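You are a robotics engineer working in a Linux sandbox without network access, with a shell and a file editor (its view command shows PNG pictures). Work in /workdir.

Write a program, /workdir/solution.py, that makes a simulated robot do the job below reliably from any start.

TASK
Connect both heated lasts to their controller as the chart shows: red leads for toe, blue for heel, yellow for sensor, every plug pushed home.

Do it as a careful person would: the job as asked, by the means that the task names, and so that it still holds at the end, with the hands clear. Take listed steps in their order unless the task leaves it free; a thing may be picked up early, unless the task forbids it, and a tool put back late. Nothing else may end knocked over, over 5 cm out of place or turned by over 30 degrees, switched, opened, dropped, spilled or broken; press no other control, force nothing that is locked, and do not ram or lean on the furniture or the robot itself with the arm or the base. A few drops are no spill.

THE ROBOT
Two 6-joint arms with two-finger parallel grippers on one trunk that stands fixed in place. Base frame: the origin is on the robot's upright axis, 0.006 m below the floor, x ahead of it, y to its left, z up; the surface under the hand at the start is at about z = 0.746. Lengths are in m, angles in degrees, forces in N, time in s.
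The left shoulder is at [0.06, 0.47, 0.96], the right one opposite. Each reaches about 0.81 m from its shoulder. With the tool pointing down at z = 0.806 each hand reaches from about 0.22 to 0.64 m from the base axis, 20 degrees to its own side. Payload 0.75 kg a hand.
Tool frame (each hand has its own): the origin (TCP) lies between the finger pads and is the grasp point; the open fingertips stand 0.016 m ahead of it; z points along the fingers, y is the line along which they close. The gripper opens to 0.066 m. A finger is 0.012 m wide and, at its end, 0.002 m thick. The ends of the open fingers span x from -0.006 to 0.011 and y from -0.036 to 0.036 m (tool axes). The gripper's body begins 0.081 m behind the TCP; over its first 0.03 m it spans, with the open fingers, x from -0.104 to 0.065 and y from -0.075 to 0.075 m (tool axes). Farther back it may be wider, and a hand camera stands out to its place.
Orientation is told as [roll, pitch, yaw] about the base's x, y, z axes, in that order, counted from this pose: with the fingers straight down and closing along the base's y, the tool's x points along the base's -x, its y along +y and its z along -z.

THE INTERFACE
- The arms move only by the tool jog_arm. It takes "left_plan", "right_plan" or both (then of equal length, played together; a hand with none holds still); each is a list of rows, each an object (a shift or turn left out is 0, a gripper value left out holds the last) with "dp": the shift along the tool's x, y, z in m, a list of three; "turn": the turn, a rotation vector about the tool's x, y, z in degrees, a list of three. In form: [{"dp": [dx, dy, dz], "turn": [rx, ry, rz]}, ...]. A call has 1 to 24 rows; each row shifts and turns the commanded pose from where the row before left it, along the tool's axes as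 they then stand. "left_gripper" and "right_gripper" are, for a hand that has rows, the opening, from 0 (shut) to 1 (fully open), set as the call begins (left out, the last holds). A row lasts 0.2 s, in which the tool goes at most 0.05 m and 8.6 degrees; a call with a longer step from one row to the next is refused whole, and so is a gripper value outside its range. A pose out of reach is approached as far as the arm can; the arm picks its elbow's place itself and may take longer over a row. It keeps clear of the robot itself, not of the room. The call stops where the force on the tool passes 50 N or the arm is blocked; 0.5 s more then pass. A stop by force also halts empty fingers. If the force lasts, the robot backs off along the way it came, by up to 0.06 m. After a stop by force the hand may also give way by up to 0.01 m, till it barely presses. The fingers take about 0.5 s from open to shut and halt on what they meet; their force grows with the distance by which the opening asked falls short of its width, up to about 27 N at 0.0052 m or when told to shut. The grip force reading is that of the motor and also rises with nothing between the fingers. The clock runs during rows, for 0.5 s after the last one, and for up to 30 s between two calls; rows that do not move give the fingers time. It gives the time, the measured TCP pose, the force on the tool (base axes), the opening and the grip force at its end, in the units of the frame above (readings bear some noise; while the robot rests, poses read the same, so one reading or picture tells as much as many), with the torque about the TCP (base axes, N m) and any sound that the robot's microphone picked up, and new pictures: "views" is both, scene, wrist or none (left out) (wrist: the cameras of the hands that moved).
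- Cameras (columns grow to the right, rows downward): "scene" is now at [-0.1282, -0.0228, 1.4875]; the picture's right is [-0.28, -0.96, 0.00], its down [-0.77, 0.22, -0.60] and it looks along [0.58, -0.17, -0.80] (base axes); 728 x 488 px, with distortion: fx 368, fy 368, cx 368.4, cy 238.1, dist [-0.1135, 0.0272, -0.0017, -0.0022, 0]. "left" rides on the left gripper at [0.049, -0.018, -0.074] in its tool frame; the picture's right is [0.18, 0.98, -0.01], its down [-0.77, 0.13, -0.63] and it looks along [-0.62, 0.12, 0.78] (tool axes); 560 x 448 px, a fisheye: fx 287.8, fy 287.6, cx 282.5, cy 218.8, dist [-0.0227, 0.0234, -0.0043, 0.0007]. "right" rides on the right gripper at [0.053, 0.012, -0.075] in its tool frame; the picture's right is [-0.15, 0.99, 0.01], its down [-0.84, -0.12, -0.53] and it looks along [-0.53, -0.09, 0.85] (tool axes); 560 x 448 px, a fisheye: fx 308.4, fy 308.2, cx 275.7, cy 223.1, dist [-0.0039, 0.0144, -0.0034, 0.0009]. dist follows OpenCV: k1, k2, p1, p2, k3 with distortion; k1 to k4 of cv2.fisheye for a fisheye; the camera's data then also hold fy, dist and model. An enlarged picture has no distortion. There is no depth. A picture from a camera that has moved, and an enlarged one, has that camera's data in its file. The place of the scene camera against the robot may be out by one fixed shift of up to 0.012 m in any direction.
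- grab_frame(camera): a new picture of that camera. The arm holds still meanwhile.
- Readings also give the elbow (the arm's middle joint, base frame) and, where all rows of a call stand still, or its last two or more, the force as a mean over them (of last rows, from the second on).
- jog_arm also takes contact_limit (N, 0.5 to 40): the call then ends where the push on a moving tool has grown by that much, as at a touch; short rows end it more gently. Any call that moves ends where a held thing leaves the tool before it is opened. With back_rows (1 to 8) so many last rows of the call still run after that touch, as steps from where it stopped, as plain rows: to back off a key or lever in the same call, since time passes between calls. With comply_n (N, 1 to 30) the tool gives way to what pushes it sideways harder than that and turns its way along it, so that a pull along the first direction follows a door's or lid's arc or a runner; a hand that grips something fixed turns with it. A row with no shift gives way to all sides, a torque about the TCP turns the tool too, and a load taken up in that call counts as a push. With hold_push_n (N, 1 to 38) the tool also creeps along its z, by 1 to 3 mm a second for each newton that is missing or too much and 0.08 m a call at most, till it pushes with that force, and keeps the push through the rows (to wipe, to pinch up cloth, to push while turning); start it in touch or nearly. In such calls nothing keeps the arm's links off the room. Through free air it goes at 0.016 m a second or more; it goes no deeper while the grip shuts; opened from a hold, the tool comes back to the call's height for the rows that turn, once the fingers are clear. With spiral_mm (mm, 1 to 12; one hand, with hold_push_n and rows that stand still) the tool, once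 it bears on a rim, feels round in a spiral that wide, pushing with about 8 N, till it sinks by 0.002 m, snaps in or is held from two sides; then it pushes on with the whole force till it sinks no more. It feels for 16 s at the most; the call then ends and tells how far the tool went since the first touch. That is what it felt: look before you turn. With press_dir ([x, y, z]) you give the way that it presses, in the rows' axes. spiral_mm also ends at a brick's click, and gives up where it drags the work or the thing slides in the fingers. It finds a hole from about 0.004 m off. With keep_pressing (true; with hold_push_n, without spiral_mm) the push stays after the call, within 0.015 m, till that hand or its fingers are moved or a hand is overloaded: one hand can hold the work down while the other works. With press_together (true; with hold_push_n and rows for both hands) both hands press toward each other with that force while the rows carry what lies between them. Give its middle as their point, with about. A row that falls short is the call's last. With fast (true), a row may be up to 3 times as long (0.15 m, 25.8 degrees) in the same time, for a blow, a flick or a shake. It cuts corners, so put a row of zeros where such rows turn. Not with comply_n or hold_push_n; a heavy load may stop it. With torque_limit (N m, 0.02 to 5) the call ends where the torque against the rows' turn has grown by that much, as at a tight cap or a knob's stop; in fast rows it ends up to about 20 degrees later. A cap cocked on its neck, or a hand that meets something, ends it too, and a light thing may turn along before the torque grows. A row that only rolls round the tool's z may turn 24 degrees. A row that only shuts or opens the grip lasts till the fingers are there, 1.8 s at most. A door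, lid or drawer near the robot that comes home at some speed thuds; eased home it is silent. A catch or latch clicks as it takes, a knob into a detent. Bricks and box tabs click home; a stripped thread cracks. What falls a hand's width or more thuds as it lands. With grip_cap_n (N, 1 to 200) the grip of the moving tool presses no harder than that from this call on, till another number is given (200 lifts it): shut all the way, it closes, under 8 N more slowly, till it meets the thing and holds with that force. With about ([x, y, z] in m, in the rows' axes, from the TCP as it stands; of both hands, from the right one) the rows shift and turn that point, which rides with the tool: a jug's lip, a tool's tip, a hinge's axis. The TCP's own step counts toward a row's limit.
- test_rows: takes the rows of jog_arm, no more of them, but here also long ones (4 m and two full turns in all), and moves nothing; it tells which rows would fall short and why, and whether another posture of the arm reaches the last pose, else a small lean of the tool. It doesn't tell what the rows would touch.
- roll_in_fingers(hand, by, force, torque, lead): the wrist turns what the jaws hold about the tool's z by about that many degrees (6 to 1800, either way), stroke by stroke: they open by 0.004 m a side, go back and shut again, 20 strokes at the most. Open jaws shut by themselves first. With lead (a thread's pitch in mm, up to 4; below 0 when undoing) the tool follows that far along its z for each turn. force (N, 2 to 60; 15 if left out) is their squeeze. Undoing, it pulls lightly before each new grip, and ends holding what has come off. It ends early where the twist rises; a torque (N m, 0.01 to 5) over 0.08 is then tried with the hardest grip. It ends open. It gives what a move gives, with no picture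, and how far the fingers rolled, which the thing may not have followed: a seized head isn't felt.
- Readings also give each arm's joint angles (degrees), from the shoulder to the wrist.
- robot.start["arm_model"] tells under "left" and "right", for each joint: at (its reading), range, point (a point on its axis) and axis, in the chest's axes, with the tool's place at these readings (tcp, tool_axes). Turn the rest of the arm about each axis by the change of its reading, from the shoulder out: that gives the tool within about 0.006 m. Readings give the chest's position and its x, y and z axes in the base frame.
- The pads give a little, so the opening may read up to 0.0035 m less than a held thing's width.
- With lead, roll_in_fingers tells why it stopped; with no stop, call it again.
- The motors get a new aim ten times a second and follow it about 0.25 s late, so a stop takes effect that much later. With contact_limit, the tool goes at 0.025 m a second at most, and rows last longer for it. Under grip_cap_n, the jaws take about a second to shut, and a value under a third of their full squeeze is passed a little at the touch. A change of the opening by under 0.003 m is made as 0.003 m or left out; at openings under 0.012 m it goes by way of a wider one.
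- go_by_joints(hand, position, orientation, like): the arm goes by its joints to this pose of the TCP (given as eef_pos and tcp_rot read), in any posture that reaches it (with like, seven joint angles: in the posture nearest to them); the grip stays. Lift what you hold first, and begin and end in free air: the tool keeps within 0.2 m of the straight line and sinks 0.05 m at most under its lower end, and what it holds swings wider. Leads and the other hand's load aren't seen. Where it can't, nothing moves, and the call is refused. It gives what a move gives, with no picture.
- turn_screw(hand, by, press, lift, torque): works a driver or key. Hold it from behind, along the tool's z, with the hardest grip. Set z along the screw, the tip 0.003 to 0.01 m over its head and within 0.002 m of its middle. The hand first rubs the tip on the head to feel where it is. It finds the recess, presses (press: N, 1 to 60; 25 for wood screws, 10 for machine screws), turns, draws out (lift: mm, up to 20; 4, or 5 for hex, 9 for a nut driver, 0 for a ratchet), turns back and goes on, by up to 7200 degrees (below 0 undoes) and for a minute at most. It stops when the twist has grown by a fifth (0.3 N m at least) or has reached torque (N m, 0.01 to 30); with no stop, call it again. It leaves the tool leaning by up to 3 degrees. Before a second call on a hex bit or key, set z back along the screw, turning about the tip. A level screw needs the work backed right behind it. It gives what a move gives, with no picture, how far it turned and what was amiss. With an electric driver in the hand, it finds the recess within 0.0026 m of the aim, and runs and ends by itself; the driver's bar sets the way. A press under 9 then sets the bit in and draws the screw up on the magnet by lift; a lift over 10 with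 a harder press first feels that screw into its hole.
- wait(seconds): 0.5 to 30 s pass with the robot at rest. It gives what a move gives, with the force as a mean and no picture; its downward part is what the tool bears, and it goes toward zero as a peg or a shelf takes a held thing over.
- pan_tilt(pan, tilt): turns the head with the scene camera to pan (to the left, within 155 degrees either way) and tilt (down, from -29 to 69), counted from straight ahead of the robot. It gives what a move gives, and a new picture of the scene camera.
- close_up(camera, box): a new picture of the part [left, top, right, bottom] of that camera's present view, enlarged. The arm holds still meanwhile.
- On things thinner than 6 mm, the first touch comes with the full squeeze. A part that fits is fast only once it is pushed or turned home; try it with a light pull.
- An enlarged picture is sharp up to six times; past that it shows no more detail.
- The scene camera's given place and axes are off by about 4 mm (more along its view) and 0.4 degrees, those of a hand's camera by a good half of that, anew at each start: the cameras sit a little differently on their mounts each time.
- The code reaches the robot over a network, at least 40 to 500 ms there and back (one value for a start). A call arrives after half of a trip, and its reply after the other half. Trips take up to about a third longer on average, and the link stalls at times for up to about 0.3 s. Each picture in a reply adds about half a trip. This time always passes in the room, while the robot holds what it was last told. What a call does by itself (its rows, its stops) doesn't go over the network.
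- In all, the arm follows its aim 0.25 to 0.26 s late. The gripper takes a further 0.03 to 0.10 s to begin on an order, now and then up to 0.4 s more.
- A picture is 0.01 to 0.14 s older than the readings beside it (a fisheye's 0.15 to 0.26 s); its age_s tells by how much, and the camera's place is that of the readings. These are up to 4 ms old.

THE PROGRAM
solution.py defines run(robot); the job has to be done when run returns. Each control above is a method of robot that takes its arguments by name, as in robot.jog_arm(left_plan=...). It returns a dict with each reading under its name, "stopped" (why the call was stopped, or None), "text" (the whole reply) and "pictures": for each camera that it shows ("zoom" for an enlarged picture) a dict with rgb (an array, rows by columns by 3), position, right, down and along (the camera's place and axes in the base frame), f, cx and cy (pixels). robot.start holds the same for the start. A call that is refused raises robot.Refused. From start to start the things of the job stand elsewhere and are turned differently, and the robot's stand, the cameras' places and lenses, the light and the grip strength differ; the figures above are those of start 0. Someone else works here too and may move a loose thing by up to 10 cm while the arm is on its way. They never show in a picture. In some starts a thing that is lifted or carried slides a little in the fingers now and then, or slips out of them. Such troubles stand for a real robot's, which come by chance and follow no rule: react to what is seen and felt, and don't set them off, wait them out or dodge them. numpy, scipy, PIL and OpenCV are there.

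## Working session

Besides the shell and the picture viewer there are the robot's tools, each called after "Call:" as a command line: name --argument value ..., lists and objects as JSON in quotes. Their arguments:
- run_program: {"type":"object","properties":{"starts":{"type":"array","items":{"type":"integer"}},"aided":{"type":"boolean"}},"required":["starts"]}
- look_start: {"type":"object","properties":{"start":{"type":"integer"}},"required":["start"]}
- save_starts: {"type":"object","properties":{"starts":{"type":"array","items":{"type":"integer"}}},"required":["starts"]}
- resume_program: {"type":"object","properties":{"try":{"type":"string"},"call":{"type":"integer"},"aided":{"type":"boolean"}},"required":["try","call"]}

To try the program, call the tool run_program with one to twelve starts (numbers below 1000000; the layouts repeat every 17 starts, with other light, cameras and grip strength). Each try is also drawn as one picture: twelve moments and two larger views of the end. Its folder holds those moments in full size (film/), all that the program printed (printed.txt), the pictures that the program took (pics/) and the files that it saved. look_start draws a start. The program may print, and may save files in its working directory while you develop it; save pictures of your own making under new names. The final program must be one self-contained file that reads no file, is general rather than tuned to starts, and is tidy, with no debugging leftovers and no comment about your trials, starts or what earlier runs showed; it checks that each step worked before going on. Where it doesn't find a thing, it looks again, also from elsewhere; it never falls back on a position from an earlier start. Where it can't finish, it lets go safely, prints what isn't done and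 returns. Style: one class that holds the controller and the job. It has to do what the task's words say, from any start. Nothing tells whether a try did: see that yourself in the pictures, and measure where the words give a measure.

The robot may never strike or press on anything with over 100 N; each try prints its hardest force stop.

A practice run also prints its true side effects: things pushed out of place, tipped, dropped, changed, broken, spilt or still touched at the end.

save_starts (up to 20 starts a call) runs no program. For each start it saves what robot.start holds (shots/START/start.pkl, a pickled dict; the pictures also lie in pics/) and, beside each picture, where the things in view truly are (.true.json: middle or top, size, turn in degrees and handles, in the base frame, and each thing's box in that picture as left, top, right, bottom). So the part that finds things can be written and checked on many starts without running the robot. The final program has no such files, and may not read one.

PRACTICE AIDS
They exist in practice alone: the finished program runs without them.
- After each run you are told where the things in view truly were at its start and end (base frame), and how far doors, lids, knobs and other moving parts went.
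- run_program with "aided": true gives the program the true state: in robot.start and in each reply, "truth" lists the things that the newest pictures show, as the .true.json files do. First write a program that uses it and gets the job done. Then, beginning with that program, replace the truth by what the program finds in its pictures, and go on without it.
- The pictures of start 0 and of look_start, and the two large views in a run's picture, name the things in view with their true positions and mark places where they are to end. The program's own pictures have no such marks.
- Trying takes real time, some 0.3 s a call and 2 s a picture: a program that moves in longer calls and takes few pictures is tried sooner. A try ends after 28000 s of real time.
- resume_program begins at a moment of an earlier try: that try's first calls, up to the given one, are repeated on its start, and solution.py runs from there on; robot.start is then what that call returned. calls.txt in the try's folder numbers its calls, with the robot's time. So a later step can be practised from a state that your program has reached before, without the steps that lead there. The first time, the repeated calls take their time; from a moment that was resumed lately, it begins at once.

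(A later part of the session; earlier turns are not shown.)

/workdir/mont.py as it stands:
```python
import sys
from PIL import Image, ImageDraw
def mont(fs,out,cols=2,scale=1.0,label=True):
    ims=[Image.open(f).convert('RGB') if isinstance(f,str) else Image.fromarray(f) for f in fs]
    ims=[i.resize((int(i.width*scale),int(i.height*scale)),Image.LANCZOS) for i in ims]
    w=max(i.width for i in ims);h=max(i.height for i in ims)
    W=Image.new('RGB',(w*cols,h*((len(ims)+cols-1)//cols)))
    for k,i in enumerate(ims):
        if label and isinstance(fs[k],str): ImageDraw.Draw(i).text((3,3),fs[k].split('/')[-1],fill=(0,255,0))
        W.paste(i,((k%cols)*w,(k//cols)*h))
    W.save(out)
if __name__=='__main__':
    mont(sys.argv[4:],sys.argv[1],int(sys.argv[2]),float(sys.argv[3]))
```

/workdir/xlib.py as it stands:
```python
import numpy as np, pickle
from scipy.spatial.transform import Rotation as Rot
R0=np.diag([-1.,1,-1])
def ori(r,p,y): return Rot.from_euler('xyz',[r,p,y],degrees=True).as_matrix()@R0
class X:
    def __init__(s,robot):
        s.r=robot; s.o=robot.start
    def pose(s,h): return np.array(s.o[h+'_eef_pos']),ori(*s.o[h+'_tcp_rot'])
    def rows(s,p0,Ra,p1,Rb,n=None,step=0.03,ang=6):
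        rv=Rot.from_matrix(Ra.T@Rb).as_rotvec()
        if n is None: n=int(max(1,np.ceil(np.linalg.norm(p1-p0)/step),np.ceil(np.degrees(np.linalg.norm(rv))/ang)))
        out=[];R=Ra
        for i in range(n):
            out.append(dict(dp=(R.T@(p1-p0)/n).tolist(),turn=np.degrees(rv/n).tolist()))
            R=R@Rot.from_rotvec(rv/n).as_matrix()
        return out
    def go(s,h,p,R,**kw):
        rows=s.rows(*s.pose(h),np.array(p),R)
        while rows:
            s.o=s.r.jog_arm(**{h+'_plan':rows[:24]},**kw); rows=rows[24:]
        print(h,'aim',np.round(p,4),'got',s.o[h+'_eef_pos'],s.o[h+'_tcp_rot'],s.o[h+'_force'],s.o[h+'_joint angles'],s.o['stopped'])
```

View /workdir/v/a.png

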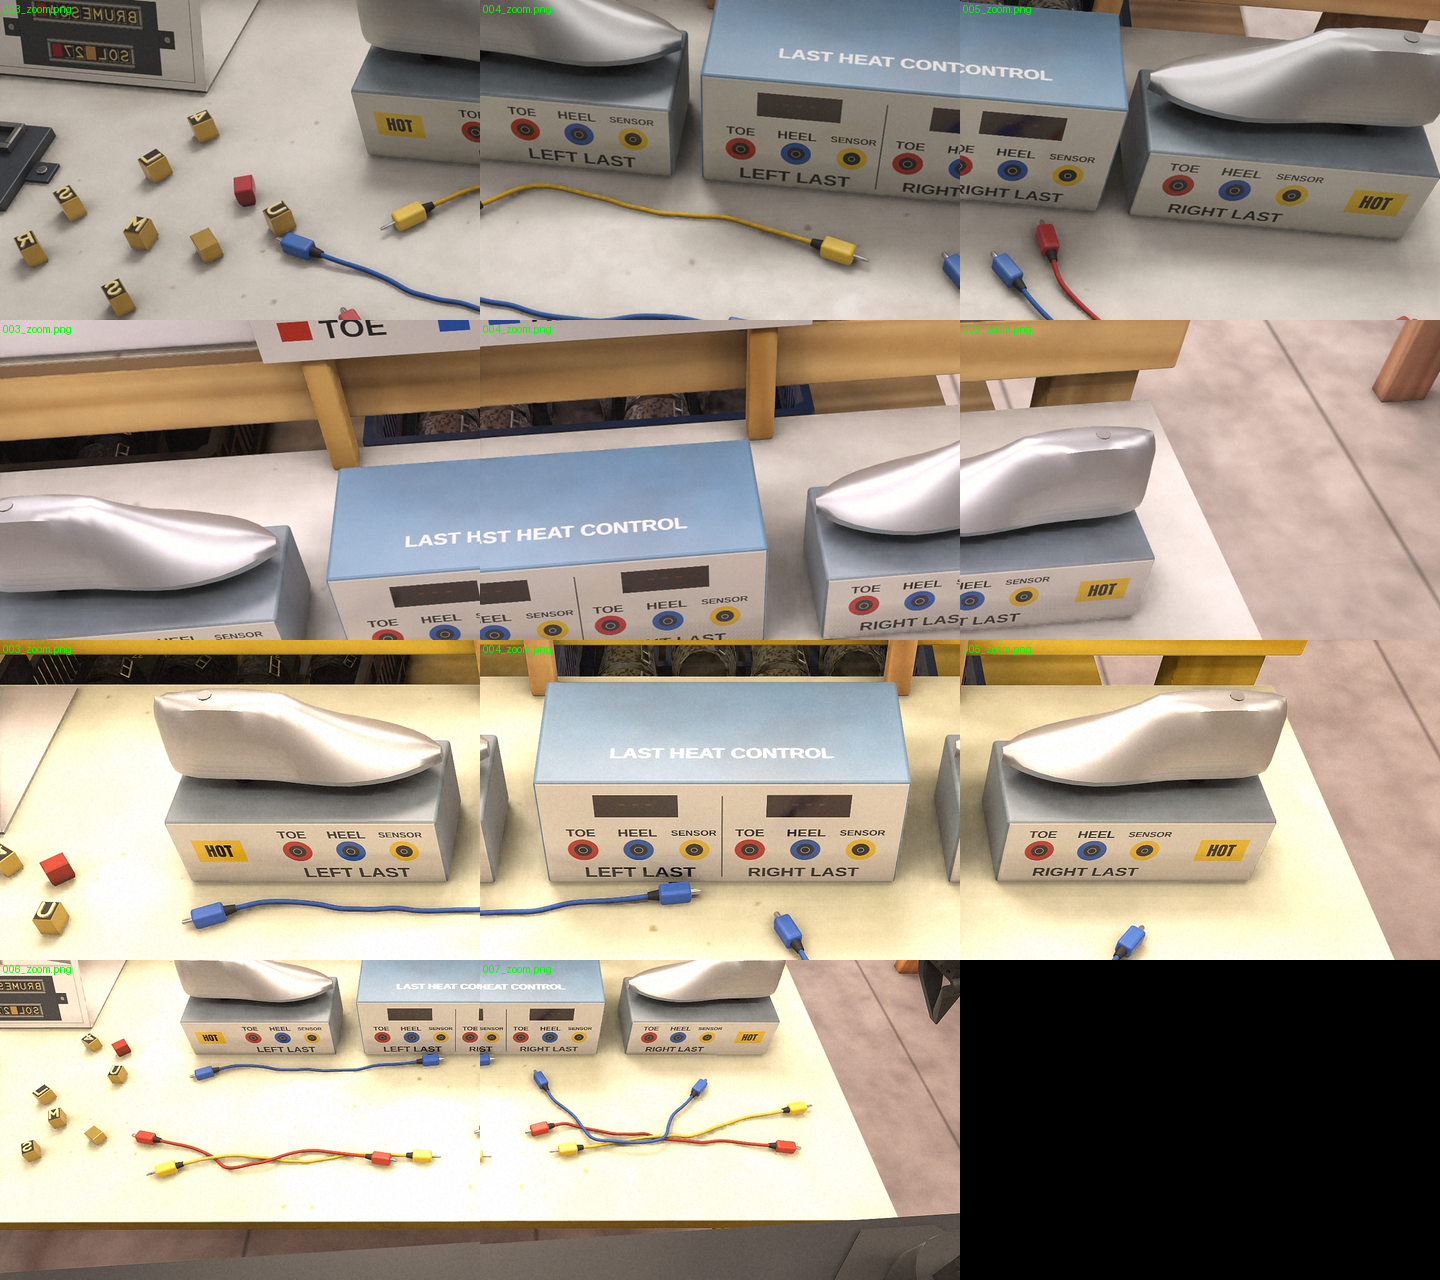

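```bash
cd /workdir; cat > dl.py <<'E'
import json,pickle,glob,numpy as np,cv2
from PIL import Image
from scipy.spatial.transform import Rotation as Rot
np.set_printoptions(precision=4,suppress=True,linewidth=200)
def load(f):
    f=f.replace('.png','').replace('.json','')
    p=json.load(open(f+'.json'))
    for k in ('position','right','down','along','dist'):
        if k in p: p[k]=np.array(p[k],float)
    p['rgb']=np.array(Image.open(f+'.png').convert('RGB'))
    return p
def rays(p,uv):
    uv=np.array(uv,float).reshape(-1,1,2)
    K=np.array([[p['f'],0,p['cx']],[0,p.get('fy',p['f']),p['cy']],[0,0,1]])
    if p.get('model')=='fisheye': n=cv2.fisheye.undistortPoints(uv,K,p['dist'])
    else: n=cv2.undistortPoints(uv,K,p.get('dist',np.zeros(5)))
    n=n.reshape(-1,2)
    return n[:,:1]*p['right']+n[:,1:]*p['down']+p['along']
def onplane(p,uv,n,d):
    r=rays(p,uv); n=np.array(n,float)
    return p['position']+r*((d-p['position']@n)/(r@n))[:,None]
def tablez(s):
    T=[t for t in json.load(open(f'shots/{s}/pics/000_scene.true.json'))['things'] if 'plug' in t['name']]
    return np.median([t['foot_top_z'][0] for t in T])
E
cat > an1.py <<'E'
from dl import *
def rings(p):
    im=cv2.GaussianBlur(p['rgb'],(0,0),0.8)
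    hsv=cv2.cvtColor(im,cv2.COLOR_RGB2HSV).astype(int)
    H,S,V=hsv[...,0],hsv[...,1],hsv[...,2]
    out=[]
    for c,m in (('r',((H<8)|(H>165))&(S>110)&(V>70)),('b',(H>95)&(H<125)&(S>70)&(V>60)),('y',(H>14)&(H<35)&(S>130)&(V>90))):
        cs,hi=cv2.findContours(m.astype(np.uint8),cv2.RETR_CCOMP,cv2.CHAIN_APPROX_NONE)
        for i,k in enumerate(cs):
            if hi[0][i][3]>=0 and len(k)>25:
                e=cv2.fitEllipse(k);E=cv2.fitEllipse(cs[hi[0][i][3]])
                if np.hypot(*(np.array(e[0])-E[0]))<2 and 1.2<E[1][1]/e[1][1]<2.4: out.append((c,e,E,k[:,0],cs[hi[0][i][3]][:,0]))
    return out
if __name__=='__main__':
    p=load('runs/003_start9/pics/004_zoom'); z=tablez(9)
    B=onplane(p,[[(545-480)/.66,(881-640)/.66],[(899-480)/.66,(881-640)/.66]],[0,0,1],z);print(B)
    u=B[1]-B[0];n=np.array([-u[1],u[0],0]);n/=np.linalg.norm(n)
    print(onplane(p,[[(535-480)/.66,(782-640)/.66]],n,n@B[0])-[0,0,z])
    for k in (3,4,5):
        p=load(f'runs/003_start9/pics/00{k}_zoom')
        for c,e,E,ki,ko in rings(p):
            C=onplane(p,E[0],n,n@B[0])[0]
            print(c,C-[0,0,z],np.linalg.norm(onplane(p,ki,n,n@B[0])-C,axis=1).mean(),np.linalg.norm(onplane(p,ko,n,n@B[0])-C,axis=1).mean())
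    for s in range(1,13):
        z=tablez(s);L=[]
        for k in (3,4,5):
            p=load(f'runs/003_start{s}/pics/00{k}_zoom')
            for c,e,E,ki,ko in rings(p):
                C=onplane(p,E[0],[0,0,1],z+0.036)[0]
                if all(np.linalg.norm(C-l[1])>0.01 for l in L): L.append((c,C))
        L.sort(key=lambda l:-l[1][1]);C=np.array([l[1] for l in L])
        a=np.polyfit(C[:,1],C[:,0],1)
        print(s,z,''.join(l[0] for l in L),C[0,:2],C[-1,:2],'yaw %.1f'%np.degrees(-a[0]),np.round(np.linalg.norm(np.diff(C,axis=0),axis=1)*1e3,1),np.round((C[:,0]-np.polyval(a,C[:,1]))*1e3,1))
E
python an1.py
```

```text
[[ 0.5399  0.0935  0.747 ]
 [ 0.5189 -0.1997  0.747 ]]
[[0.5395 0.0882 0.1138]]
r [0.5515 0.2563 0.0374] 0.006618394485040778 0.011842066016168091
b [0.5483 0.2113 0.0373] 0.007211572799897629 0.011338278484822377
y [0.5451 0.1666 0.0375] 0.006651496748915415 0.01189377730759578
r [0.5374 0.0586 0.0383] 0.006694289884724771 0.011901826078153271
r [ 0.5278 -0.0754  0.0386] 0.006621564554352758 0.01186100646802785
b [ 0.5246 -0.12    0.0387] 0.0073715973242589345 0.01123932046827221
b [0.5342 0.0141 0.0384] 0.0074631835306653805 0.011350127640370394
y [ 0.5214 -0.1646  0.0387] 0.006706700386809106 0.011825933572079955
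y [ 0.531  -0.0308  0.0385] 0.006705681865255029 0.011756453808616073
r [ 0.5138 -0.2721  0.038 ] 0.006622491150560698 0.011789405360950076
b [ 0.5106 -0.3166  0.038 ] 0.007463883999406324 0.011145376809275898
y [ 0.5074 -0.3612  0.0381] 0.006565741111926933 0.011762400920889371
1 0.744 rbyrbyrbyrby [0.4871 0.272 ] [ 0.6084 -0.3414] yaw 11.3 [ 45.3  45.2 109.4  45.1  45.2  45.1  45.2  45.1 109.6  44.9  45.2] [-0.3 -0.4 -0.4  0.2  0.4  0.4  0.4  0.4  0.4 -0.4 -0.4 -0.4]
2 0.748 yrbyrbyrbyrby [0.6285 0.2278] [ 0.4863 -0.4544] yaw -11.9 [ 69.1  47.4  47.4 100.4  47.3  47.6  47.7  47.2  47.4 100.5  47.4  47.5] [ 0.1 -0.  -0.2 -0.2  0.1  0.1  0.1  0.2  0.1  0.3 -0.2 -0.2 -0. ]
3 0.745 yrbyrbyrby [0.4455 0.1627] [ 0.5215 -0.3561] yaw 8.3 [105.1  44.7  44.9  44.7  44.9  44.9 105.5  44.9  45. ] [-0.6  0.1  0.2  0.1  0.1  0.3  0.2 -0.2 -0.2 -0.1]
4 0.731 rbyrbyrbyrby [0.6561 0.1121] [ 0.5328 -0.4996] yaw -11.5 [48.4 48.3 95.  48.1 48.4 48.2 48.3 48.2 94.9 48.  48.2] [ 0.1  0.  -0.2 -0.  -0.  -0.1 -0.   0.1  0.1  0.  -0.  -0.1]
5 0.735 rbyrbyrbyrby [0.5118 0.2262] [ 0.6134 -0.3863] yaw 9.5 [ 45.7  45.6 105.2  45.6  45.8  45.5  45.4  45.5 105.4  45.5  45.7] [-0.3 -0.3 -0.4  0.2  0.3  0.4  0.4  0.3  0.3 -0.4 -0.3 -0.3]
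6 0.737 rbybyrbyrby [0.5764 0.2073] [ 0.4609 -0.4085] yaw -10.8 [ 46.5  45.7 150.2  46.9  46.6  46.8  46.8 103.4  46.8  47. ] [-0.3 -0.2 -0.1  0.2  0.2  0.4  0.5  0.4 -0.3 -0.4 -0.3]
7 0.739 yrbyrby [0.4443 0.0865] [ 0.4555 -0.2442] yaw 1.9 [ 44.4  44.4  44.4 109.1  44.2  44.5] [-0.2  0.   0.1  0.3 -0.2 -0.1  0.1]
8 0.733 rbyrbyrbyrby [0.5136 0.3141] [ 0.5139 -0.3076] yaw 0.0 [47.9 48.  95.2 47.7 48.1 47.9 47.9 47.9 95.2 47.8 48. ] [-0.   0.1 -0.  -0.   0.   0.   0.   0.  -0.  -0.   0.   0. ]
9 0.747 rbyrbyrbyrby [0.5528 0.2568] [ 0.5093 -0.3622] yaw -4.0 [ 45.1  44.9 108.3  44.8  45.1  44.9  44.9  44.9 108.   44.7  44.9] [-0.3 -0.4 -0.3  0.3  0.3  0.4  0.4  0.4  0.4 -0.4 -0.4 -0.4]
10 0.744 rbybyrbyrby [0.4992 0.3352] [ 0.5742 -0.2826] yaw 7.0 [ 47.6  47.6 143.8  47.8  47.7  47.8  47.7  96.7  47.7  48. ] [-0.  -0.  -0.2  0.1  0.1  0.1  0.1  0.1 -0.1 -0.1 -0.1]
11 0.738 rbyrbyrbyrby [0.4707 0.3158] [ 0.5189 -0.3045] yaw 4.4 [47.6 47.6 97.8 47.5 47.5 47.3 47.4 47.3 97.7 47.3 47.2] [-0.1 -0.1 -0.1  0.1  0.2  0.1  0.1  0.1  0.1 -0.1 -0.1 -0.1]
12 0.731 rbyrbyrbyrby [0.6179 0.1984] [ 0.4714 -0.4067] yaw -13.9 [ 46.3  46.2 102.   46.1  46.5  46.4  46.5  46.5 102.8  46.5  46.8] [-0.1 -0.2 -0.3  0.1  0.2  0.2  0.2  0.2  0.3 -0.2 -0.2 -0.2]
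```

```bash
cd /workdir
cat xlib.py > solution.py; cat >> solution.py <<'E'
def run(robot):
    x=X(robot)
    log=[]
    h='left'
    p,R=x.pose(h)
    def step(p1,R1,n=None,**kw):
        nonlocal p,R
        x.o=robot.jog_arm(left_plan=x.rows(p,R,np.array(p1),R1,n=n),**kw)
        p,R=np.array(p1),R1
        o={k:v for k,v in x.o.items() if k!='pictures'}
        log.append((p,R,o))
        print(len(log),np.round(p*1e3,1),np.round((np.array(o[h+'_eef_pos'])-p)*1e3,1),o[h+'_tcp_rot'],o[h+'_force'],o[h+'_wrist_torque'],o['stopped'])
    R1=ori(0,-35,0)
    P=np.array([0.47,0.2,0.79])
    step(P+[-0.05,0,0.08],R1,views='wrist')
    step(P,R1,views='wrist')
    step(P,R1)
    step(P,R1)
    for ax in (1,2,0):
        for d in (4,8,12,16,20,16,12,8,4,0):
            e=np.zeros(3);e[ax]=d/1e3
            step(P+e,R1,views='wrist')
    pickle.dump(log,open('log.pkl','wb'))
    for t in ([0.56,0.1,0.79],[0.56,0.06,0.79],[0.56,0.03,0.79],[0.56,0.0,0.79],[0.56,-0.1,0.79],[0.56,-0.1,0.89]):
        o=robot.test_rows(left_plan=x.rows(p,R,np.array(t),R,n=1))
        print(t,o['text'],[k for k in o])
E
```

```text
(no output)
```

Call:
run_program --starts '[25]' --aided true

```text
start 25: the program ran to its end; ended at 31 s after 40 calls; force stops 0; side effects: none; picture: runs/004_start25/film.png
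truly, at the start (base frame, m): red lead middle [0.289, 0.281, 0.736]; red plug middle [0.292, 0.452, 0.74], turned -110.0 degrees; red plug middle [0.291, 0.111, 0.74], turned -79.0 degrees; blue lead middle [0.348, 0.193, 0.738]; blue plug middle [0.357, 0.354, 0.74], turned -127.0 degrees; blue plug middle [0.433, 0.048, 0.74], turned 94.0 degrees; yellow lead middle [0.349, 0.268, 0.736]; yellow plug middle [0.398, 0.438, 0.74], turned -37.0 degrees; yellow plug middle [0.33, 0.093, 0.74], turned -105.0 degrees; red lead middle [0.308, -0.179, 0.736]; red plug middle [0.255, -0.034, 0.74], turned -11.0 degrees; red plug middle [0.253, -0.326, 0.74], turned -169.0 degrees; blue lead middle [0.438, -0.223, 0.736]; blue plug middle [0.427, -0.05, 0.74], turned -70.0 degrees; blue plug middle [0.46, -0.398, 0.74], turned -165.0 degrees; yellow lead middle [0.38, -0.281, 0.736]
truly, at the end (base frame, m): red lead middle [0.289, 0.281, 0.736]; red plug middle [0.292, 0.452, 0.74], turned -110.0 degrees; red plug middle [0.291, 0.111, 0.74], turned -79.0 degrees; blue lead middle [0.348, 0.193, 0.738]; blue plug middle [0.357, 0.354, 0.74], turned -127.0 degrees; blue plug middle [0.433, 0.048, 0.74], turned 94.0 degrees; yellow lead middle [0.349, 0.268, 0.736]; yellow plug middle [0.398, 0.438, 0.74], turned -37.0 degrees; yellow plug middle [0.33, 0.093, 0.74], turned -105.0 degrees; red lead middle [0.308, -0.179, 0.736]; red plug middle [0.255, -0.034, 0.74], turned -11.0 degrees; red plug middle [0.253, -0.326, 0.74], turned -169.0 degrees; blue lead middle [0.438, -0.223, 0.736]; blue plug middle [0.427, -0.05, 0.74], turned -70.0 degrees; blue plug middle [0.46, -0.398, 0.74], turned -165.0 degrees; yellow lead middle [0.38, -0.281, 0.736]
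 [0.1 2.6 0.2] [0.2, -34.6, 0.2] [-1.6, 2.9, 2.0] [0.1, 0.04, 0.05] None
22 [470. 200. 798.] [0.4 2.2 1.6] [0.1, -34.7, 0.2] [-4.2, 4.1, 4.0] [0.09, 0.03, 0.02] None
23 [470. 200. 794.] [0.5 2.2 2.5] [0.0, -34.8, 0.4] [-3.3, 5.0, 4.2] [0.1, 0.01, 0.07] None
24 [470. 200. 790.] [0.7 2.3 2.1] [0.1, -34.8, 0.3] [-3.4, 3.4, 3.9] [0.14, 0.04, 0.03] None
25 [474. 200. 790.] [-1.6 -0.1  1.3] [0.1, -34.7, 0.1] [-6.9, 6.1, 2.6] [0.08, -0.04, 0.1] None
26 [478. 200. 790.] [-2.6 -1.4  0.9] [0.1, -34.7, 0.0] [-7.6, 6.0, 3.0] [0.06, -0.02, 0.1] None
27 [482. 200. 790.] [-2.7 -1.7  1.9] [0.0, -34.7, 0.0] [-7.0, 5.5, 2.7] [0.02, -0.01, 0.07] None
28 [486. 200. 790.] [-2.5 -1.5  1.7] [0.1, -34.7, 0.0] [-7.3, 5.7, 3.6] [0.07, -0.03, 0.09] None
29 [490. 200. 790.] [-2.4 -1.3  1. ] [0.0, -34.7, 0.1] [-7.4, 5.5, 3.6] [0.05, -0.01, 0.07] None
30 [486. 200. 790.] [ 2.1 -1.2  1.3] [0.0, -34.8, 0.2] [3.6, -3.4, 1.2] [0.09, 0.02, 0.06] None
31 [482. 200. 790.] [ 3.7  0.9 -0.7] [0.1, -34.7, 0.3] [6.3, -4.8, -2.3] [0.08, 0.03, 0.02] None
32 [478. 200. 790.] [ 2.4  0.4 -3.8] [0.3, -34.5, 0.1] [7.5, -5.5, -4.2] [0.05, 0.03, -0.04] None
33 [474. 200. 790.] [ 2.3  0.9 -5.4] [0.5, -34.3, 0.0] [6.5, -5.9, -5.1] [-0.07, 0.06, -0.07] None
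34 [470. 200. 790.] [ 2.5  0.5 -5.7] [0.4, -34.3, 0.0] [8.8, -6.7, -6.1] [-0.07, 0.06, -0.07] None
[0.56, 0.1, 0.79] every row is in reach ['stopped', 'text', 'every row is in reach', 'truth', 'pictures']
[0.56, 0.06, 0.79] every row is in reach ['stopped', 'text', 'every row is in reach', 'truth', 'pictures']
[0.56, 0.03, 0.79] every row is in reach ['stopped', 'text', 'every row is in reach', 'truth', 'pictures']
[0.56, 0.0, 0.79] left hand would fall short: row 1 (row 1: joint 2 at its end (1 is at the shoulder); short by 0.012 m and 0.0 degrees; no clear posture reaches the last pose from here; it does with the tool turned by [-24.0, 0.0, -18.0] degrees about the base axes) ['stopped', 'text', 'left hand would fall short', 'truth', 'pictures']
[0.56, -0.1, 0.79] left hand would fall short: row 1 (row 1: joint 2 at its end (1 is at the shoulder); short by 0.097 m and 0.0 degrees; no clear posture reaches the last pose from here) ['stopped', 'text', 'left hand would fall short', 'truth', 'pictures']
[0.56, -0.1, 0.89] left hand would fall short: row 1 (row 1: joint 2 at its end (1 is at the shoulder); short by 0.098 m and 0.0 degrees; no clear posture reaches the last pose from here) ['stopped', 'text', 'left hand would fall short', 'truth', 'pictures']
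```

```bash
cd /workdir; head -22 runs/004_start25/printed.txt; cat > kin.py <<'E'
import numpy as np
from scipy.spatial.transform import Rotation as Rot
R0=np.diag([-1.,1,-1])
def ori(r,p,y): return Rot.from_euler('xyz',[r,p,y],degrees=True).as_matrix()@R0
def Rx(a): c,s=np.cos(a),np.sin(a); return np.array([[1,0,0],[0,c,-s],[0,s,c]])
def Ry(a): c,s=np.cos(a),np.sin(a); return np.array([[c,0,s],[0,1,0],[-s,0,c]])
def Rz(a): c,s=np.cos(a),np.sin(a); return np.array([[c,-s,0],[s,c,0],[0,0,1]])
T6=np.array([[0,0,1.],[0,1,0],[-1,0,0]])
SH={'left':np.array([.06,.47,.96]),'right':np.array([.06,-.47,.96])}
def fk(h,q):
    A=Rz(q[0]);B=A@Ry(q[1]);el=SH[h]+B@[.05955,0,.3]
    C=B@Ry(q[2]-np.pi/2);w=el+C@[.3,0,0]
    D=C@Rx(q[3]);E=D@Ry(q[4]);F=E@Rx(q[5]);p=w+F@[.1998,0,0]
    ax=[A[:,2],A[:,1],A[:,1],C[:,0],D[:,1],E[:,0]];pt=[SH[h],SH[h],el,w,w,w]
    J=np.array([np.r_[np.cross(a,p-o),a] for a,o in zip(ax,pt)]).T
    return p,F@T6,J
def ik(h,p,R):
    w=p-.1998*R[:,2]-SH[h]
    q0=np.arctan2(w[1],w[0]);r=np.hypot(w[0],w[1]);d=np.hypot(r,w[2]);U=np.hypot(.05955,.3);a0=np.arctan2(.05955,.3)
    if d>U+.3: return None
    q1=np.pi/2-np.arctan2(w[2],r)-np.arccos((U*U+d*d-.09)/(2*U*d))-a0
    q2=np.pi-np.arccos((U*U+.09-d*d)/(2*U*.3))+a0
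    M=(Rz(q0)@Ry(q1+q2-np.pi/2)).T@R@T6.T
    return np.array([q0,q1,q2,np.arctan2(M[1,0],-M[2,0]),np.arccos(np.clip(M[0,0],-1,1)),np.arctan2(M[0,1],M[0,2])])
def qread(h,o):
    a=np.radians(np.array(o[h+'_joint angles'])[[0,1,3,4,5,6]])
    return a*([-1,1,1,-1,1,-1] if h=='left' else 1)
E
python - <<'E'
import pickle
from kin import *
np.set_printoptions(precision=2,suppress=True,linewidth=200)
for i,(p,R,o) in enumerate(pickle.load(open('runs/004_start25/log.pkl','rb'))):
    h='left';qr=qread(h,o);pm=np.array(o['left_eef_pos']);qm=ik(h,pm,ori(*o['left_tcp_rot']));qc=ik(h,p,R)
    pp,RR,J=fk(h,qr)
    print(i+1,(pp-pm)*1e3,np.degrees(qr),np.degrees(qc-qr),-J.T@np.r_[o['left_force'],o['left_wrist_torque']])
E
```

```text
1 [420. 200. 870.] [ 0.4 -3.3  6.7] [-0.5, -35.0, 0.5] [1.1, -1.9, 3.4] [0.07, 0.06, 0.01] None
2 [470. 200. 790.] [-3.4 -0.8  1. ] [0.3, -34.6, -0.3] [-5.6, 4.1, 4.4] [0.1, 0.02, 0.02] None
3 [470. 200. 790.] [-2.9 -1.3  0.6] [0.3, -34.6, -0.4] [-5.8, 4.9, 4.2] [0.1, 0.03, 0.0] None
4 [470. 200. 790.] [-2.9 -1.3  0.6] [0.3, -34.6, -0.4] [-6.3, 4.1, 5.1] [0.16, -0.02, 0.06] None
5 [470. 204. 790.] [-0.3 -3.4  0.8] [0.1, -34.8, -0.2] [1.9, -1.3, 0.5] [0.11, 0.03, 0.03] None
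6 [470. 208. 790.] [ 0.8 -5.2  0. ] [0.0, -34.8, -0.2] [3.8, -4.5, -0.5] [0.1, 0.01, 0.03] None
7 [470. 212. 790.] [ 0.1 -4.2 -2.8] [0.2, -34.6, -0.4] [5.6, -6.0, -2.0] [0.11, 0.01, 0.03] None
8 [470. 216. 790.] [-0.6 -3.6 -5.5] [0.5, -34.3, -0.5] [6.5, -5.7, -6.1] [0.13, 0.02, 0.03] None
9 [470. 220. 790.] [-0.5 -3.1 -4.8] [0.5, -34.4, -0.5] [7.8, -6.6, -4.7] [0.12, 0.0, 0.01] None
10 [470. 216. 790.] [-0.8  1.9 -5. ] [0.3, -34.2, 0.2] [-0.1, 1.3, -4.6] [-0.11, 0.0, -0.07] None
11 [470. 212. 790.] [-1.9  3.5 -4.3] [0.4, -34.1, 0.3] [-3.1, 4.1, -1.8] [-0.14, 0.0, -0.03] None
12 [470. 208. 790.] [ 0.2  2.7 -1. ] [0.0, -34.5, 0.5] [-5.3, 4.8, 1.4] [-0.1, -0.01, -0.08] None
13 [470. 204. 790.] [0.1 1.8 1.4] [-0.2, -34.7, 0.6] [-6.2, 6.4, 2.5] [-0.08, -0.02, -0.03] None
14 [470. 200. 790.] [0.3 2.  1.5] [-0.2, -34.7, 0.6] [-6.3, 6.4, 3.2] [-0.1, -0.03, -0.03] None
15 [470. 200. 794.] [-0.4  2.9 -3.2] [0.2, -34.4, 0.3] [-3.0, 4.4, -0.4] [-0.13, 0.01, -0.03] None
16 [470. 200. 798.] [-2.1  3.9 -8.2] [0.7, -33.9, 0.1] [-0.3, 1.8, -5.6] [-0.16, -0.03, -0.04] None
17 [470. 200. 802.] [ -2.4   4.1 -10.3] [0.8, -33.8, 0.0] [-0.8, 0.7, -5.1] [-0.1, -0.07, -0.01] None
18 [470. 200. 806.] [-2.3  4.2 -9.8] [0.8, -33.8, 0.0] [0.4, 0.7, -5.7] [-0.14, -0.05, 0.03] None
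19 [470. 200. 810.] [-2.2  4.4 -9.7] [0.8, -33.8, 0.0] [0.3, 1.1, -6.0] [-0.07, 0.01, -0.02] None
20 [470. 200. 806.] [-1.3  3.8 -4.9] [0.7, -34.1, -0.1] [0.0, 1.0, -0.2] [0.14, 0.03, 0.04] None
21 [470. 200. 802.] [0.1 2.6 0.2] [0.2, -34.6, 0.2] [-1.6, 2.9, 2.0] [0.1, 0.04, 0.05] None
22 [470. 200. 798.] [0.4 2.2 1.6] [0.1, -34.7, 0.2] [-4.2, 4.1, 4.0] [0.09, 0.03, 0.02] None
1 [ 0.11  0.47 -0.54] [-47.9  15.5 114.6  48.2  34.6 -85.2] [ 0.17  0.47  0.82  1.54 -0.81 -1.29] [ 0.37  1.6   1.72 -0.3   0.36 -0.03]
2 [0.34 0.2  0.01] [-42.7  31.3 108.7  61.3  26.1 -95.6] [ 0.27  0.35 -0.16  1.46 -0.3  -1.46] [-0.17  0.88 -1.59  0.2  -0.87 -0.04]
3 [0.25 0.42 0.13] [-42.7  31.4 108.6  61.4  26.1 -95.6] [ 0.27  0.25 -0.06  1.36 -0.3  -1.46] [-0.42  0.66 -1.92  0.22 -1.01 -0.06]
4 [0.25 0.42 0.13] [-42.7  31.4 108.6  61.4  26.1 -95.6] [ 0.27  0.25 -0.06  1.36 -0.3  -1.46] [-0.02  1.12 -1.61  0.2  -0.94 -0.04]
5 [-0.08 -0.08  0.19] [-42.3  31.4 108.6  61.8  25.7 -95.8] [ 0.3  -0.07  0.61  1.68 -0.3  -1.7 ] [-0.01  0.53  0.94 -0.19  0.12 -0.04]
6 [0.01 0.45 0.14] [-41.9  31.4 108.9  62.6  25.3 -96.4] [ 0.33 -0.39  0.98  1.62 -0.3  -1.55] [ 0.8   0.67  2.09 -0.3   0.73 -0.03]
7 [-0.35  0.03  0.07] [-41.5  31.4 109.6  63.3  24.9 -96.7] [ 0.37 -0.7   0.94  1.68 -0.29 -1.71] [ 0.96  0.37  2.62 -0.38  1.   -0.04]
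8 [0.16 0.25 0.39] [-41.   31.4 110.2  64.   24.5 -97.1] [ 0.31 -1.02  0.98  1.75 -0.29 -1.77] [ 0.63 -1.5   1.71 -0.25  0.96 -0.05]
9 [0.3  0.18 0.24] [-40.5  31.  110.9  64.8  24.1 -97.6] [ 0.26 -0.92  0.92  1.73 -0.27 -1.74] [ 0.72 -0.53  2.75 -0.43  1.1  -0.06]
10 [ 0.2  -0.05  0.18] [-40.5  31.  110.9  64.4  24.3 -97.7] [-0.19 -0.62  0.28  1.35 -0.09 -1.17] [-0.44 -2.27 -1.54  0.23 -0.05  0.  ]
11 [ 0.2  -0.32  0.28] [-40.9  31.  110.6  63.5  24.7 -97.2] [-0.23 -0.3  -0.06  1.48 -0.09 -1.21] [-0.85 -1.64 -2.41  0.38 -0.59  0.05]
12 [-0.2   0.27 -0.12] [-41.2  31.  109.9  62.9  25.  -96.8] [-0.37  0.01 -0.02  1.32  0.   -1.15] [-0.52 -0.48 -2.39  0.33 -0.75 -0.01]
13 [-0.34 -0.39 -0.05] [-41.8  31.  109.3  62.3  25.4 -96.6] [-0.2   0.33 -0.09  1.18 -0.   -0.9 ] [-0.95 -0.23 -2.75  0.38 -1.11  0.02]
14 [-0.44 -0.21  0.03] [-42.2  31.3 108.6  61.4  25.9 -96. ] [-0.23  0.35 -0.06  1.36 -0.1  -1.06] [-0.9   0.13 -2.56  0.36 -1.11  0.03]
15 [-0.27 -0.58 -0.19] [-42.2  31.4 108.5  60.7  26.1 -95.1] [-0.23 -0.32  0.05  1.03 -0.03 -0.81] [-0.97 -0.99 -2.07  0.31 -0.71  0.05]
16 [ 0.09 -0.41 -0.09] [-42.2  31.4 108.5  59.6  26.4 -93.9] [-0.23 -0.9   0.05  1.11 -0.06 -0.88] [-0.61 -2.81 -1.97  0.34 -0.15  0.06]
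17 [-0.08 -0.07 -0.2 ] [-42.2  31.1 108.5  58.7  26.7 -92.9] [-0.23 -1.16  0.04  1.   -0.07 -0.75] [-0.06 -2.51 -1.7   0.33 -0.01  0.05]
18 [ 0.05 -0.42  0.34] [-42.2  30.4 108.5  57.7  27.  -91.8] [-0.23 -1.03  0.02  1.01 -0.07 -0.74] [-0.42 -2.64 -1.52  0.33 -0.01  0.1 ]
19 [-0.11 -0.68  0.41] [-42.2  29.8 108.5  56.7  27.3 -90.7] [-0.23 -0.99 -0.01  1.03 -0.07 -0.75] [-0.51 -2.93 -1.84  0.31 -0.13  0.02]
20 [-0.09 -0.45  0.23] [-42.2  29.8 108.5  57.4  27.2 -91.2] [-0.23 -0.43  0.02  1.31 -0.27 -1.34] [-0.45 -0.32 -0.43 -0.01 -0.34 -0.05]
21 [-0.21 -0.69 -0.01] [-42.2  29.8 108.5  58.4  26.8 -92.3] [-0.23  0.14  0.04  1.3  -0.17 -1.35] [-0.81  0.38 -0.75  0.03 -0.69 -0.02]
22 [-0.07 -0.32  0.08] [-42.2  30.2 108.5  59.4  26.6 -93.4] [-0.23  0.3   0.05  1.31 -0.26 -1.38] [-0.58  0.91 -1.24  0.11 -0.89 -0.03]
23 [-0.11 -0.15 -0.28] [-42.2  30.7 108.5  60.3  26.4 -94.5] [-0.23  0.38  0.05  1.43 -0.33 -1.41] [-1.24  1.01 -1.17  0.07 -1.12  0.  ]
24 [-0.27 -0.27 -0.04] [-42.2  31.3 108.5  61.4  26.1 -95.7] [-0.23  0.35  0.04  1.36 -0.3  -1.36] [-0.51  0.96 -0.93  0.05 -0.8  -0.06]
25 [ 0.06 -0.59  0.31] [-42.2  31.7 107.8  60.9  26.  -95. ] [ 0.16  0.31 -0.01  1.2  -0.24 -1.  ] [-0.75 -0.31 -2.91  0.43 -1.27  0.04]
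26 [ 0.21 -0.28  0.53] [-42.   32.1 107.   60.1  26.1 -93.9] [ 0.33  0.28  0.03  1.33 -0.37 -1.04] [-0.53 -0.18 -2.96  0.47 -1.24  0.05]
27 [ 0.6  -0.04  0.19] [-41.6  32.4 106.2  59.3  26.1 -92.7] [ 0.31  0.35  0.06  1.45 -0.39 -1.17] [-0.48 -0.16 -2.7   0.43 -1.12  0.05]
28 [ 0.34  0.03 -0.04] [-41.2  32.8 105.5  58.8  26.  -91.7] [ 0.27  0.32 -0.01  1.25 -0.3  -1.08] [-0.52  0.21 -2.59  0.38 -1.22  0.03]
29 [-0.37 -0.16 -0.4 ] [-40.9  33.3 104.7  58.   26.1 -90.7] [ 0.33  0.2   0.    1.34 -0.4  -0.99] [-0.41  0.22 -2.56  0.38 -1.17  0.03]
30 [ 0.33 -0.06  0.52] [-40.8  33.2 104.7  58.4  26.  -91. ] [-0.13 -0.08  0.79  1.65 -0.3  -1.78] [ 0.42  1.36  2.18 -0.32  0.56 -0.  ]
31 [ 0.07 -0.28  0.13] [-40.9  33.2 105.3  59.1  26.  -92.1] [-0.39 -0.45  0.96  1.65 -0.29 -1.77] [ 0.33  0.13  2.35 -0.36  0.86 -0.03]
32 [-0.1  -0.28 -0.02] [-41.4  33.2 106.1  59.9  25.9 -93.4] [-0.27 -0.82  0.93  1.53 -0.17 -1.54] [ 0.33 -0.52  2.4  -0.4   1.04 -0.06]
33 [-0.15 -0.04 -0.53] [-41.7  33.1 106.8  60.4  25.9 -94.2] [-0.34 -1.09  0.99  1.7  -0.14 -1.8 ] [ 0.78 -0.95  2.06 -0.25  1.25 -0.02]
34 [-0.14 -0.02 -0.35] [-42.1  32.8 107.5  61.2  25.9 -95.3] [-0.33 -1.15  1.04  1.56 -0.1  -1.76] [ 0.46 -1.03  2.69 -0.38  1.38 -0.02]
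```

```bash
cd /workdir; P=runs/004_start25/pics; python mont.py v/a.png 2 1 $P/001_left.png $P/002_left.png; cat $P/002_left.json
```

```text
{"position": [0.3824, 0.1901, 0.8226], "right": [-0.174, 0.9514, -0.2539], "down": [0.2985, 0.2967, 0.9072], "along": [0.9384, 0.0821, -0.3357], "f": 304.2, "cx": 279.6, "cy": 216.2, "fy": 304.0, "dist": [-0.0371, 0.0137, -0.0062, 0.0016], "model": "fisheye", "age_s": 0.156}
```

View /workdir/v/a.png

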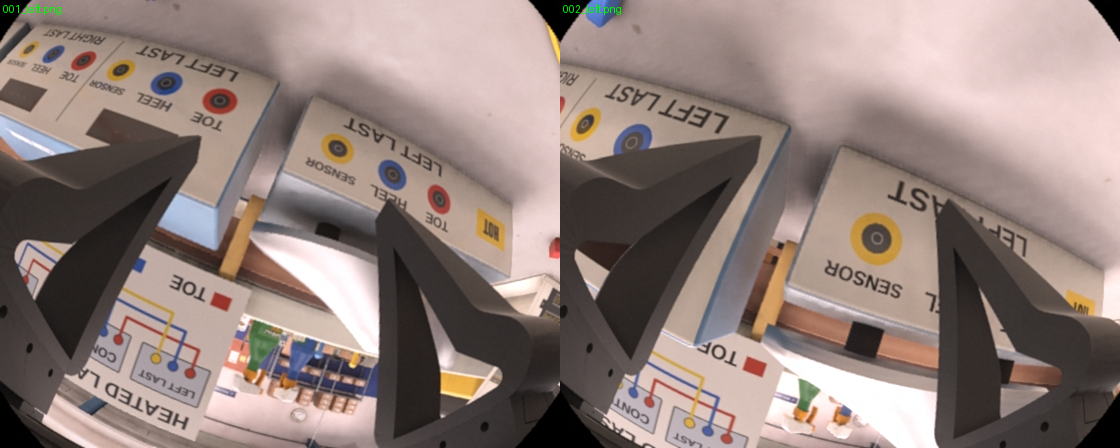

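```bash
cd /workdir; cat > an2.py <<'E'
from dl import *
from an1 import rings
from kin import *
from scipy.optimize import least_squares
fs=sorted(glob.glob('runs/004_start25/pics/0*_left.png'))[1:]
P=[load(f) for f in fs]
ref=P[1]
g0=cv2.cvtColor(ref['rgb'],cv2.COLOR_RGB2GRAY)
pts=cv2.goodFeaturesToTrack(g0,400,0.02,6)
tr=[pts];ok=np.ones(len(pts),bool);gp=g0
for p in P[2:]:
    g=cv2.cvtColor(p['rgb'],cv2.COLOR_RGB2GRAY)
    n,st,er=cv2.calcOpticalFlowPyrLK(gp,g,tr[-1],None,winSize=(13,13),maxLevel=3)
    b,st2,er=cv2.calcOpticalFlowPyrLK(g,gp,n,None,winSize=(13,13),maxLevel=3)
    ok&=(st[:,0]>0)&(np.linalg.norm(b-tr[-1],axis=2)[:,0]<0.4); tr.append(n);gp=g
tr=np.array(tr)[:,ok,0]; mv=np.linalg.norm(tr-tr[0],axis=2).max(0); tr=tr[:,mv>2.5]; print(tr.shape)
P=P[1:]
D=[]
for p,t in zip(P,tr):
    r=rays(p,t); D.append(r/np.linalg.norm(r,axis=1)[:,None])
D=np.array(D); C=np.array([p['position'] for p in P]); N=len(P);M=D.shape[1]
def res(x):
    dx=np.r_[np.zeros((1,6)),x[:6*(N-1)].reshape(-1,6)]; rho=x[6*(N-1):-3]; G=Rot.from_rotvec(x[-3:]).as_matrix()
    out=[]
    for i in range(1,N):
        v=D[0]@G.T+rho[:,None]*(C[0]-C[i]-dx[i,:3]); v/=np.linalg.norm(v,axis=1)[:,None]
        e=(v-D[i]@(Rot.from_rotvec(dx[i,3:]).as_matrix()@G).T)*300/0.4
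        out.append((e/np.sqrt(1+(e**2).sum(1)[:,None]/4)**0.5).ravel())
    return np.r_[np.concatenate(out),(dx[1:,:3]/0.003).ravel(),(dx[1:,3:]/0.02).ravel()]
s=least_squares(res,np.r_[np.zeros(6*(N-1)),np.full(M,5.),0,0,0],x_scale='jac',max_nfev=25)
dx=s.x[:6*(N-1)].reshape(-1,6); print('G',np.degrees(s.x[-3:]),np.sort(1/s.x[6*(N-1):-3])[::8],np.median(abs(s.fun)))
for i,d in enumerate(dx):
    lever=np.array([0.1,0.01,-0.04])
    print(i+5,np.round(d[:3]*1e3,1),np.round(np.degrees(d[3:]),2),np.round((d[:3]+np.cross(d[3:],lever))*1e3,1))
E
python an2.py
```

```text
(31, 59, 2)
G [ 6.872  -9.7185  4.5879] [0.1108 0.1272 0.1608 0.3031 0.3119 0.3365 0.3632 0.5791] 0.2505286421767811
5 [ 1.8  0.1 -2.4] [ 0.23  0.09 -0.15] [ 1.8 -0.  -2.5]
6 [ 1.9 -0.5 -1.6] [ 0.14  0.08 -0.12] [ 1.8 -0.7 -1.7]
7 [ 2.  -1.3 -0.2] [ 0.12  0.05 -0.14] [ 2.  -1.4 -0.2]
8 [ 2.  -2.2  1.2] [ 0.06  0.07 -0.17] [ 2.  -2.5  1.1]
9 [ 1.1 -2.8  1.2] [ 0.19  0.15 -0.19] [ 1. -3.  1.]
10 [ 1.7 -1.6  1.4] [ 0.16  0.08 -0.34] [ 1.7 -2.1  1.2]
11 [ 1.9 -0.   0.4] [ 0.17  0.07 -0.12] [ 1.9 -0.1  0.3]
12 [ 1.4  0.2 -0.6] [ 0.16  0.14 -0.13] [ 1.3  0.1 -0.8]
13 [ 1.7  0.8 -1.8] [ 0.22  0.06 -0.15] [ 1.7  0.7 -1.8]
14 [ 1.9  1.6 -2. ] [ 0.14 -0.   -0.18] [ 1.9  1.4 -1.9]
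15 [ 2.3  0.4 -1.9] [ 0.14 -0.11 -0.29] [ 2.4 -0.1 -1.7]
16 [ 2.6  0.1 -1.9] [ 0.09 -0.15 -0.3 ] [ 2.7 -0.4 -1.6]
17 [ 2.4 -0.1 -2.7] [ 0.17 -0.18 -0.31] [ 2.6 -0.6 -2.4]
18 [ 1.8 -0.6 -3.8] [ 0.06 -0.26 -0.36] [ 2.1 -1.2 -3.3]
19 [ 1.4 -1.6 -4.8] [ 0.14 -0.3  -0.37] [ 1.7 -2.2 -4.2]
20 [ 0.9 -1.6 -4.2] [ 0.1  -0.2  -0.23] [ 1.  -1.9 -3.9]
21 [ 0.7 -1.3 -4.6] [ 0.15 -0.1  -0.28] [ 0.8 -1.7 -4.4]
22 [ 0.8 -1.2 -3.1] [ 0.07 -0.14 -0.21] [ 0.9 -1.5 -2.9]
23 [ 1.3 -0.4 -2.9] [ 0.09 -0.06 -0.29] [ 1.4 -0.9 -2.8]
24 [ 1.8  0.2 -1.6] [ 0.16 -0.03 -0.25] [ 1.8 -0.1 -1.5]
25 [ 1.6  1.4 -2.2] [ 0.14 -0.   -0.12] [ 1.6  1.3 -2.2]
26 [ 0.7  1.  -1.9] [ 0.2  -0.08 -0.35] [ 0.8  0.6 -1.7]
27 [-0.7  1.8 -1.3] [ 0.21 -0.08 -0.32] [-0.6  1.4 -1.2]
28 [-1.   1.3 -0.5] [ 0.18 -0.17 -0.35] [-0.8  0.8 -0.1]
29 [-1.8  1.4  0.4] [ 0.2  -0.25 -0.44] [-1.5  0.8  0.9]
30 [-1.3  1.7  0.5] [ 0.15 -0.18 -0.31] [-1.1  1.3  0.8]
31 [0.1 1.8 1.3] [ 0.07 -0.25 -0.23] [0.3 1.5 1.7]
32 [2.3 2.2 1.4] [ 0.01 -0.25 -0.11] [2.5 2.  1.8]
33 [2.7 2.2 0.1] [ 0.12 -0.1  -0.19] [2.8 1.9 0.3]
34 [ 3.2  2.  -0.3] [ 0.09 -0.02 -0.21] [ 3.2  1.7 -0.3]
```

```bash
cd /workdir
cat kin.py > xlib.py; cat >> xlib.py <<'E'
import pickle
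np.set_printoptions(precision=2,suppress=True,linewidth=200)
DB=np.radians([.28,.68,.5,.35,.17,.5])
def rows(p0,Ra,p1,Rb,n=None,step=0.03,ang=6):
    rv=Rot.from_matrix(Ra.T@Rb).as_rotvec()
    if n is None: n=int(max(1,np.ceil(np.linalg.norm(p1-p0)/step),np.ceil(np.degrees(np.linalg.norm(rv))/ang)))
    out=[];R=Ra
    for i in range(n):
        out.append(dict(dp=(R.T@(p1-p0)/n).tolist(),turn=np.degrees(rv/n).tolist()))
        R=R@Rot.from_rotvec(rv/n).as_matrix()
    return out
class A:
    def __init__(s,robot,h):
        s.r=robot;s.h=h;s.o=robot.start;s.p,s.R=s.pose();s.log=[]
    def pose(s): return np.array(s.o[s.h+'_eef_pos']),ori(*s.o[s.h+'_tcp_rot'])
    def rep(s,tag=''):
        o={k:v for k,v in s.o.items() if k!='pictures'};h=s.h
        s.log.append((s.p,s.R,o));pickle.dump(s.log,open(h+'log.pkl','wb'))
        qc=ik(h,s.p,s.R)
        print(len(s.log),tag,np.round(s.pose()[0]*1e3,1),o[h+'_tcp_rot'],'lag',np.degrees(qc-qread(h,o)) if qc is not None else None,o[h+'_force'],o[h+'_opening'],o[h+'_grasp_force'],o['stopped'] or '',[l for l in o['text'].split('\n') if not l.startswith(('left','right','chest','head','clock','truth'))])
    def joints(s,p,R):
        s.o=s.r.go_by_joints(hand=s.h,position=list(map(float,p)),orientation=Rot.from_matrix(R@R0).as_euler('xyz',degrees=True).tolist())
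        s.p,s.R=np.array(p,float),R;s.rep('gbj')
    def go(s,p,R=None,n=None,grip=None,step=0.03,tag='',**kw):
        R=s.R if R is None else R
        rs=rows(s.p,s.R,np.array(p),R,n,step)
        if grip is not None: kw[s.h+'_gripper']=grip
        while rs:
            s.o=s.r.jog_arm(**{s.h+'_plan':rs[:24]},**kw); rs=rs[24:]
        s.p,s.R=np.array(p,float),R;s.rep(tag)
    def fine(s,p,R,**kw):
        qt=ik(s.h,np.array(p),R);q=ik(s.h,*s.pose())
        pc,Rc,_=fk(s.h,qt+DB*np.clip((qt-q)/np.radians(.05),-1,1))
        s.go(pc,Rc,**kw);print('    err',(s.pose()[0]-p)*1e3)
E
cat xlib.py > solution.py; cat >> solution.py <<'E'
def run(robot):
    a=A(robot,'left')
    T=robot.start['truth']
    print(type(T))
    T=T['things'] if isinstance(T,dict) else T
    lead=T[3];pl=T[5];c=np.array(pl['centre'])
    e=min(lead['corners'],key=lambda k:np.linalg.norm(k-c));ax=c-e;ax[2]=0;ax/=np.linalg.norm(ax)
    yaw=np.degrees(np.arctan2(ax[1],ax[0]));print(c,yaw)
    R=ori(0,-35,yaw)
    g=c-R[:,2]*0.009
    a.joints(g-R[:,2]*0.03+[0,0,0.06],R)
    a.fine(g-R[:,2]*0.04,R,grip=0.6,views='both')
    robot.close_up(camera='left',box=[200,100,380,244])
    a.fine(g-R[:,2]*0.015,R,views='wrist')
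    for k in range(6):
        a.fine(g-R[:,2]*0.002+[0,0,0.009-0.003*k],R)
    robot.grab_frame(camera='left')
    a.go(a.p,grip=0,n=4,views='wrist')
    a.fine(g+[-0.01,0.01,0.035],R,views='wrist')
    R=ori(0,-35,0)
    a.fine([0.46,0.075,0.783],R,views='wrist')
    robot.close_up(camera='left',box=[200,100,380,244])
    print([t for t in a.o['truth'] if t['name']=='blue plug'])
E
```

```text
(no output)
```

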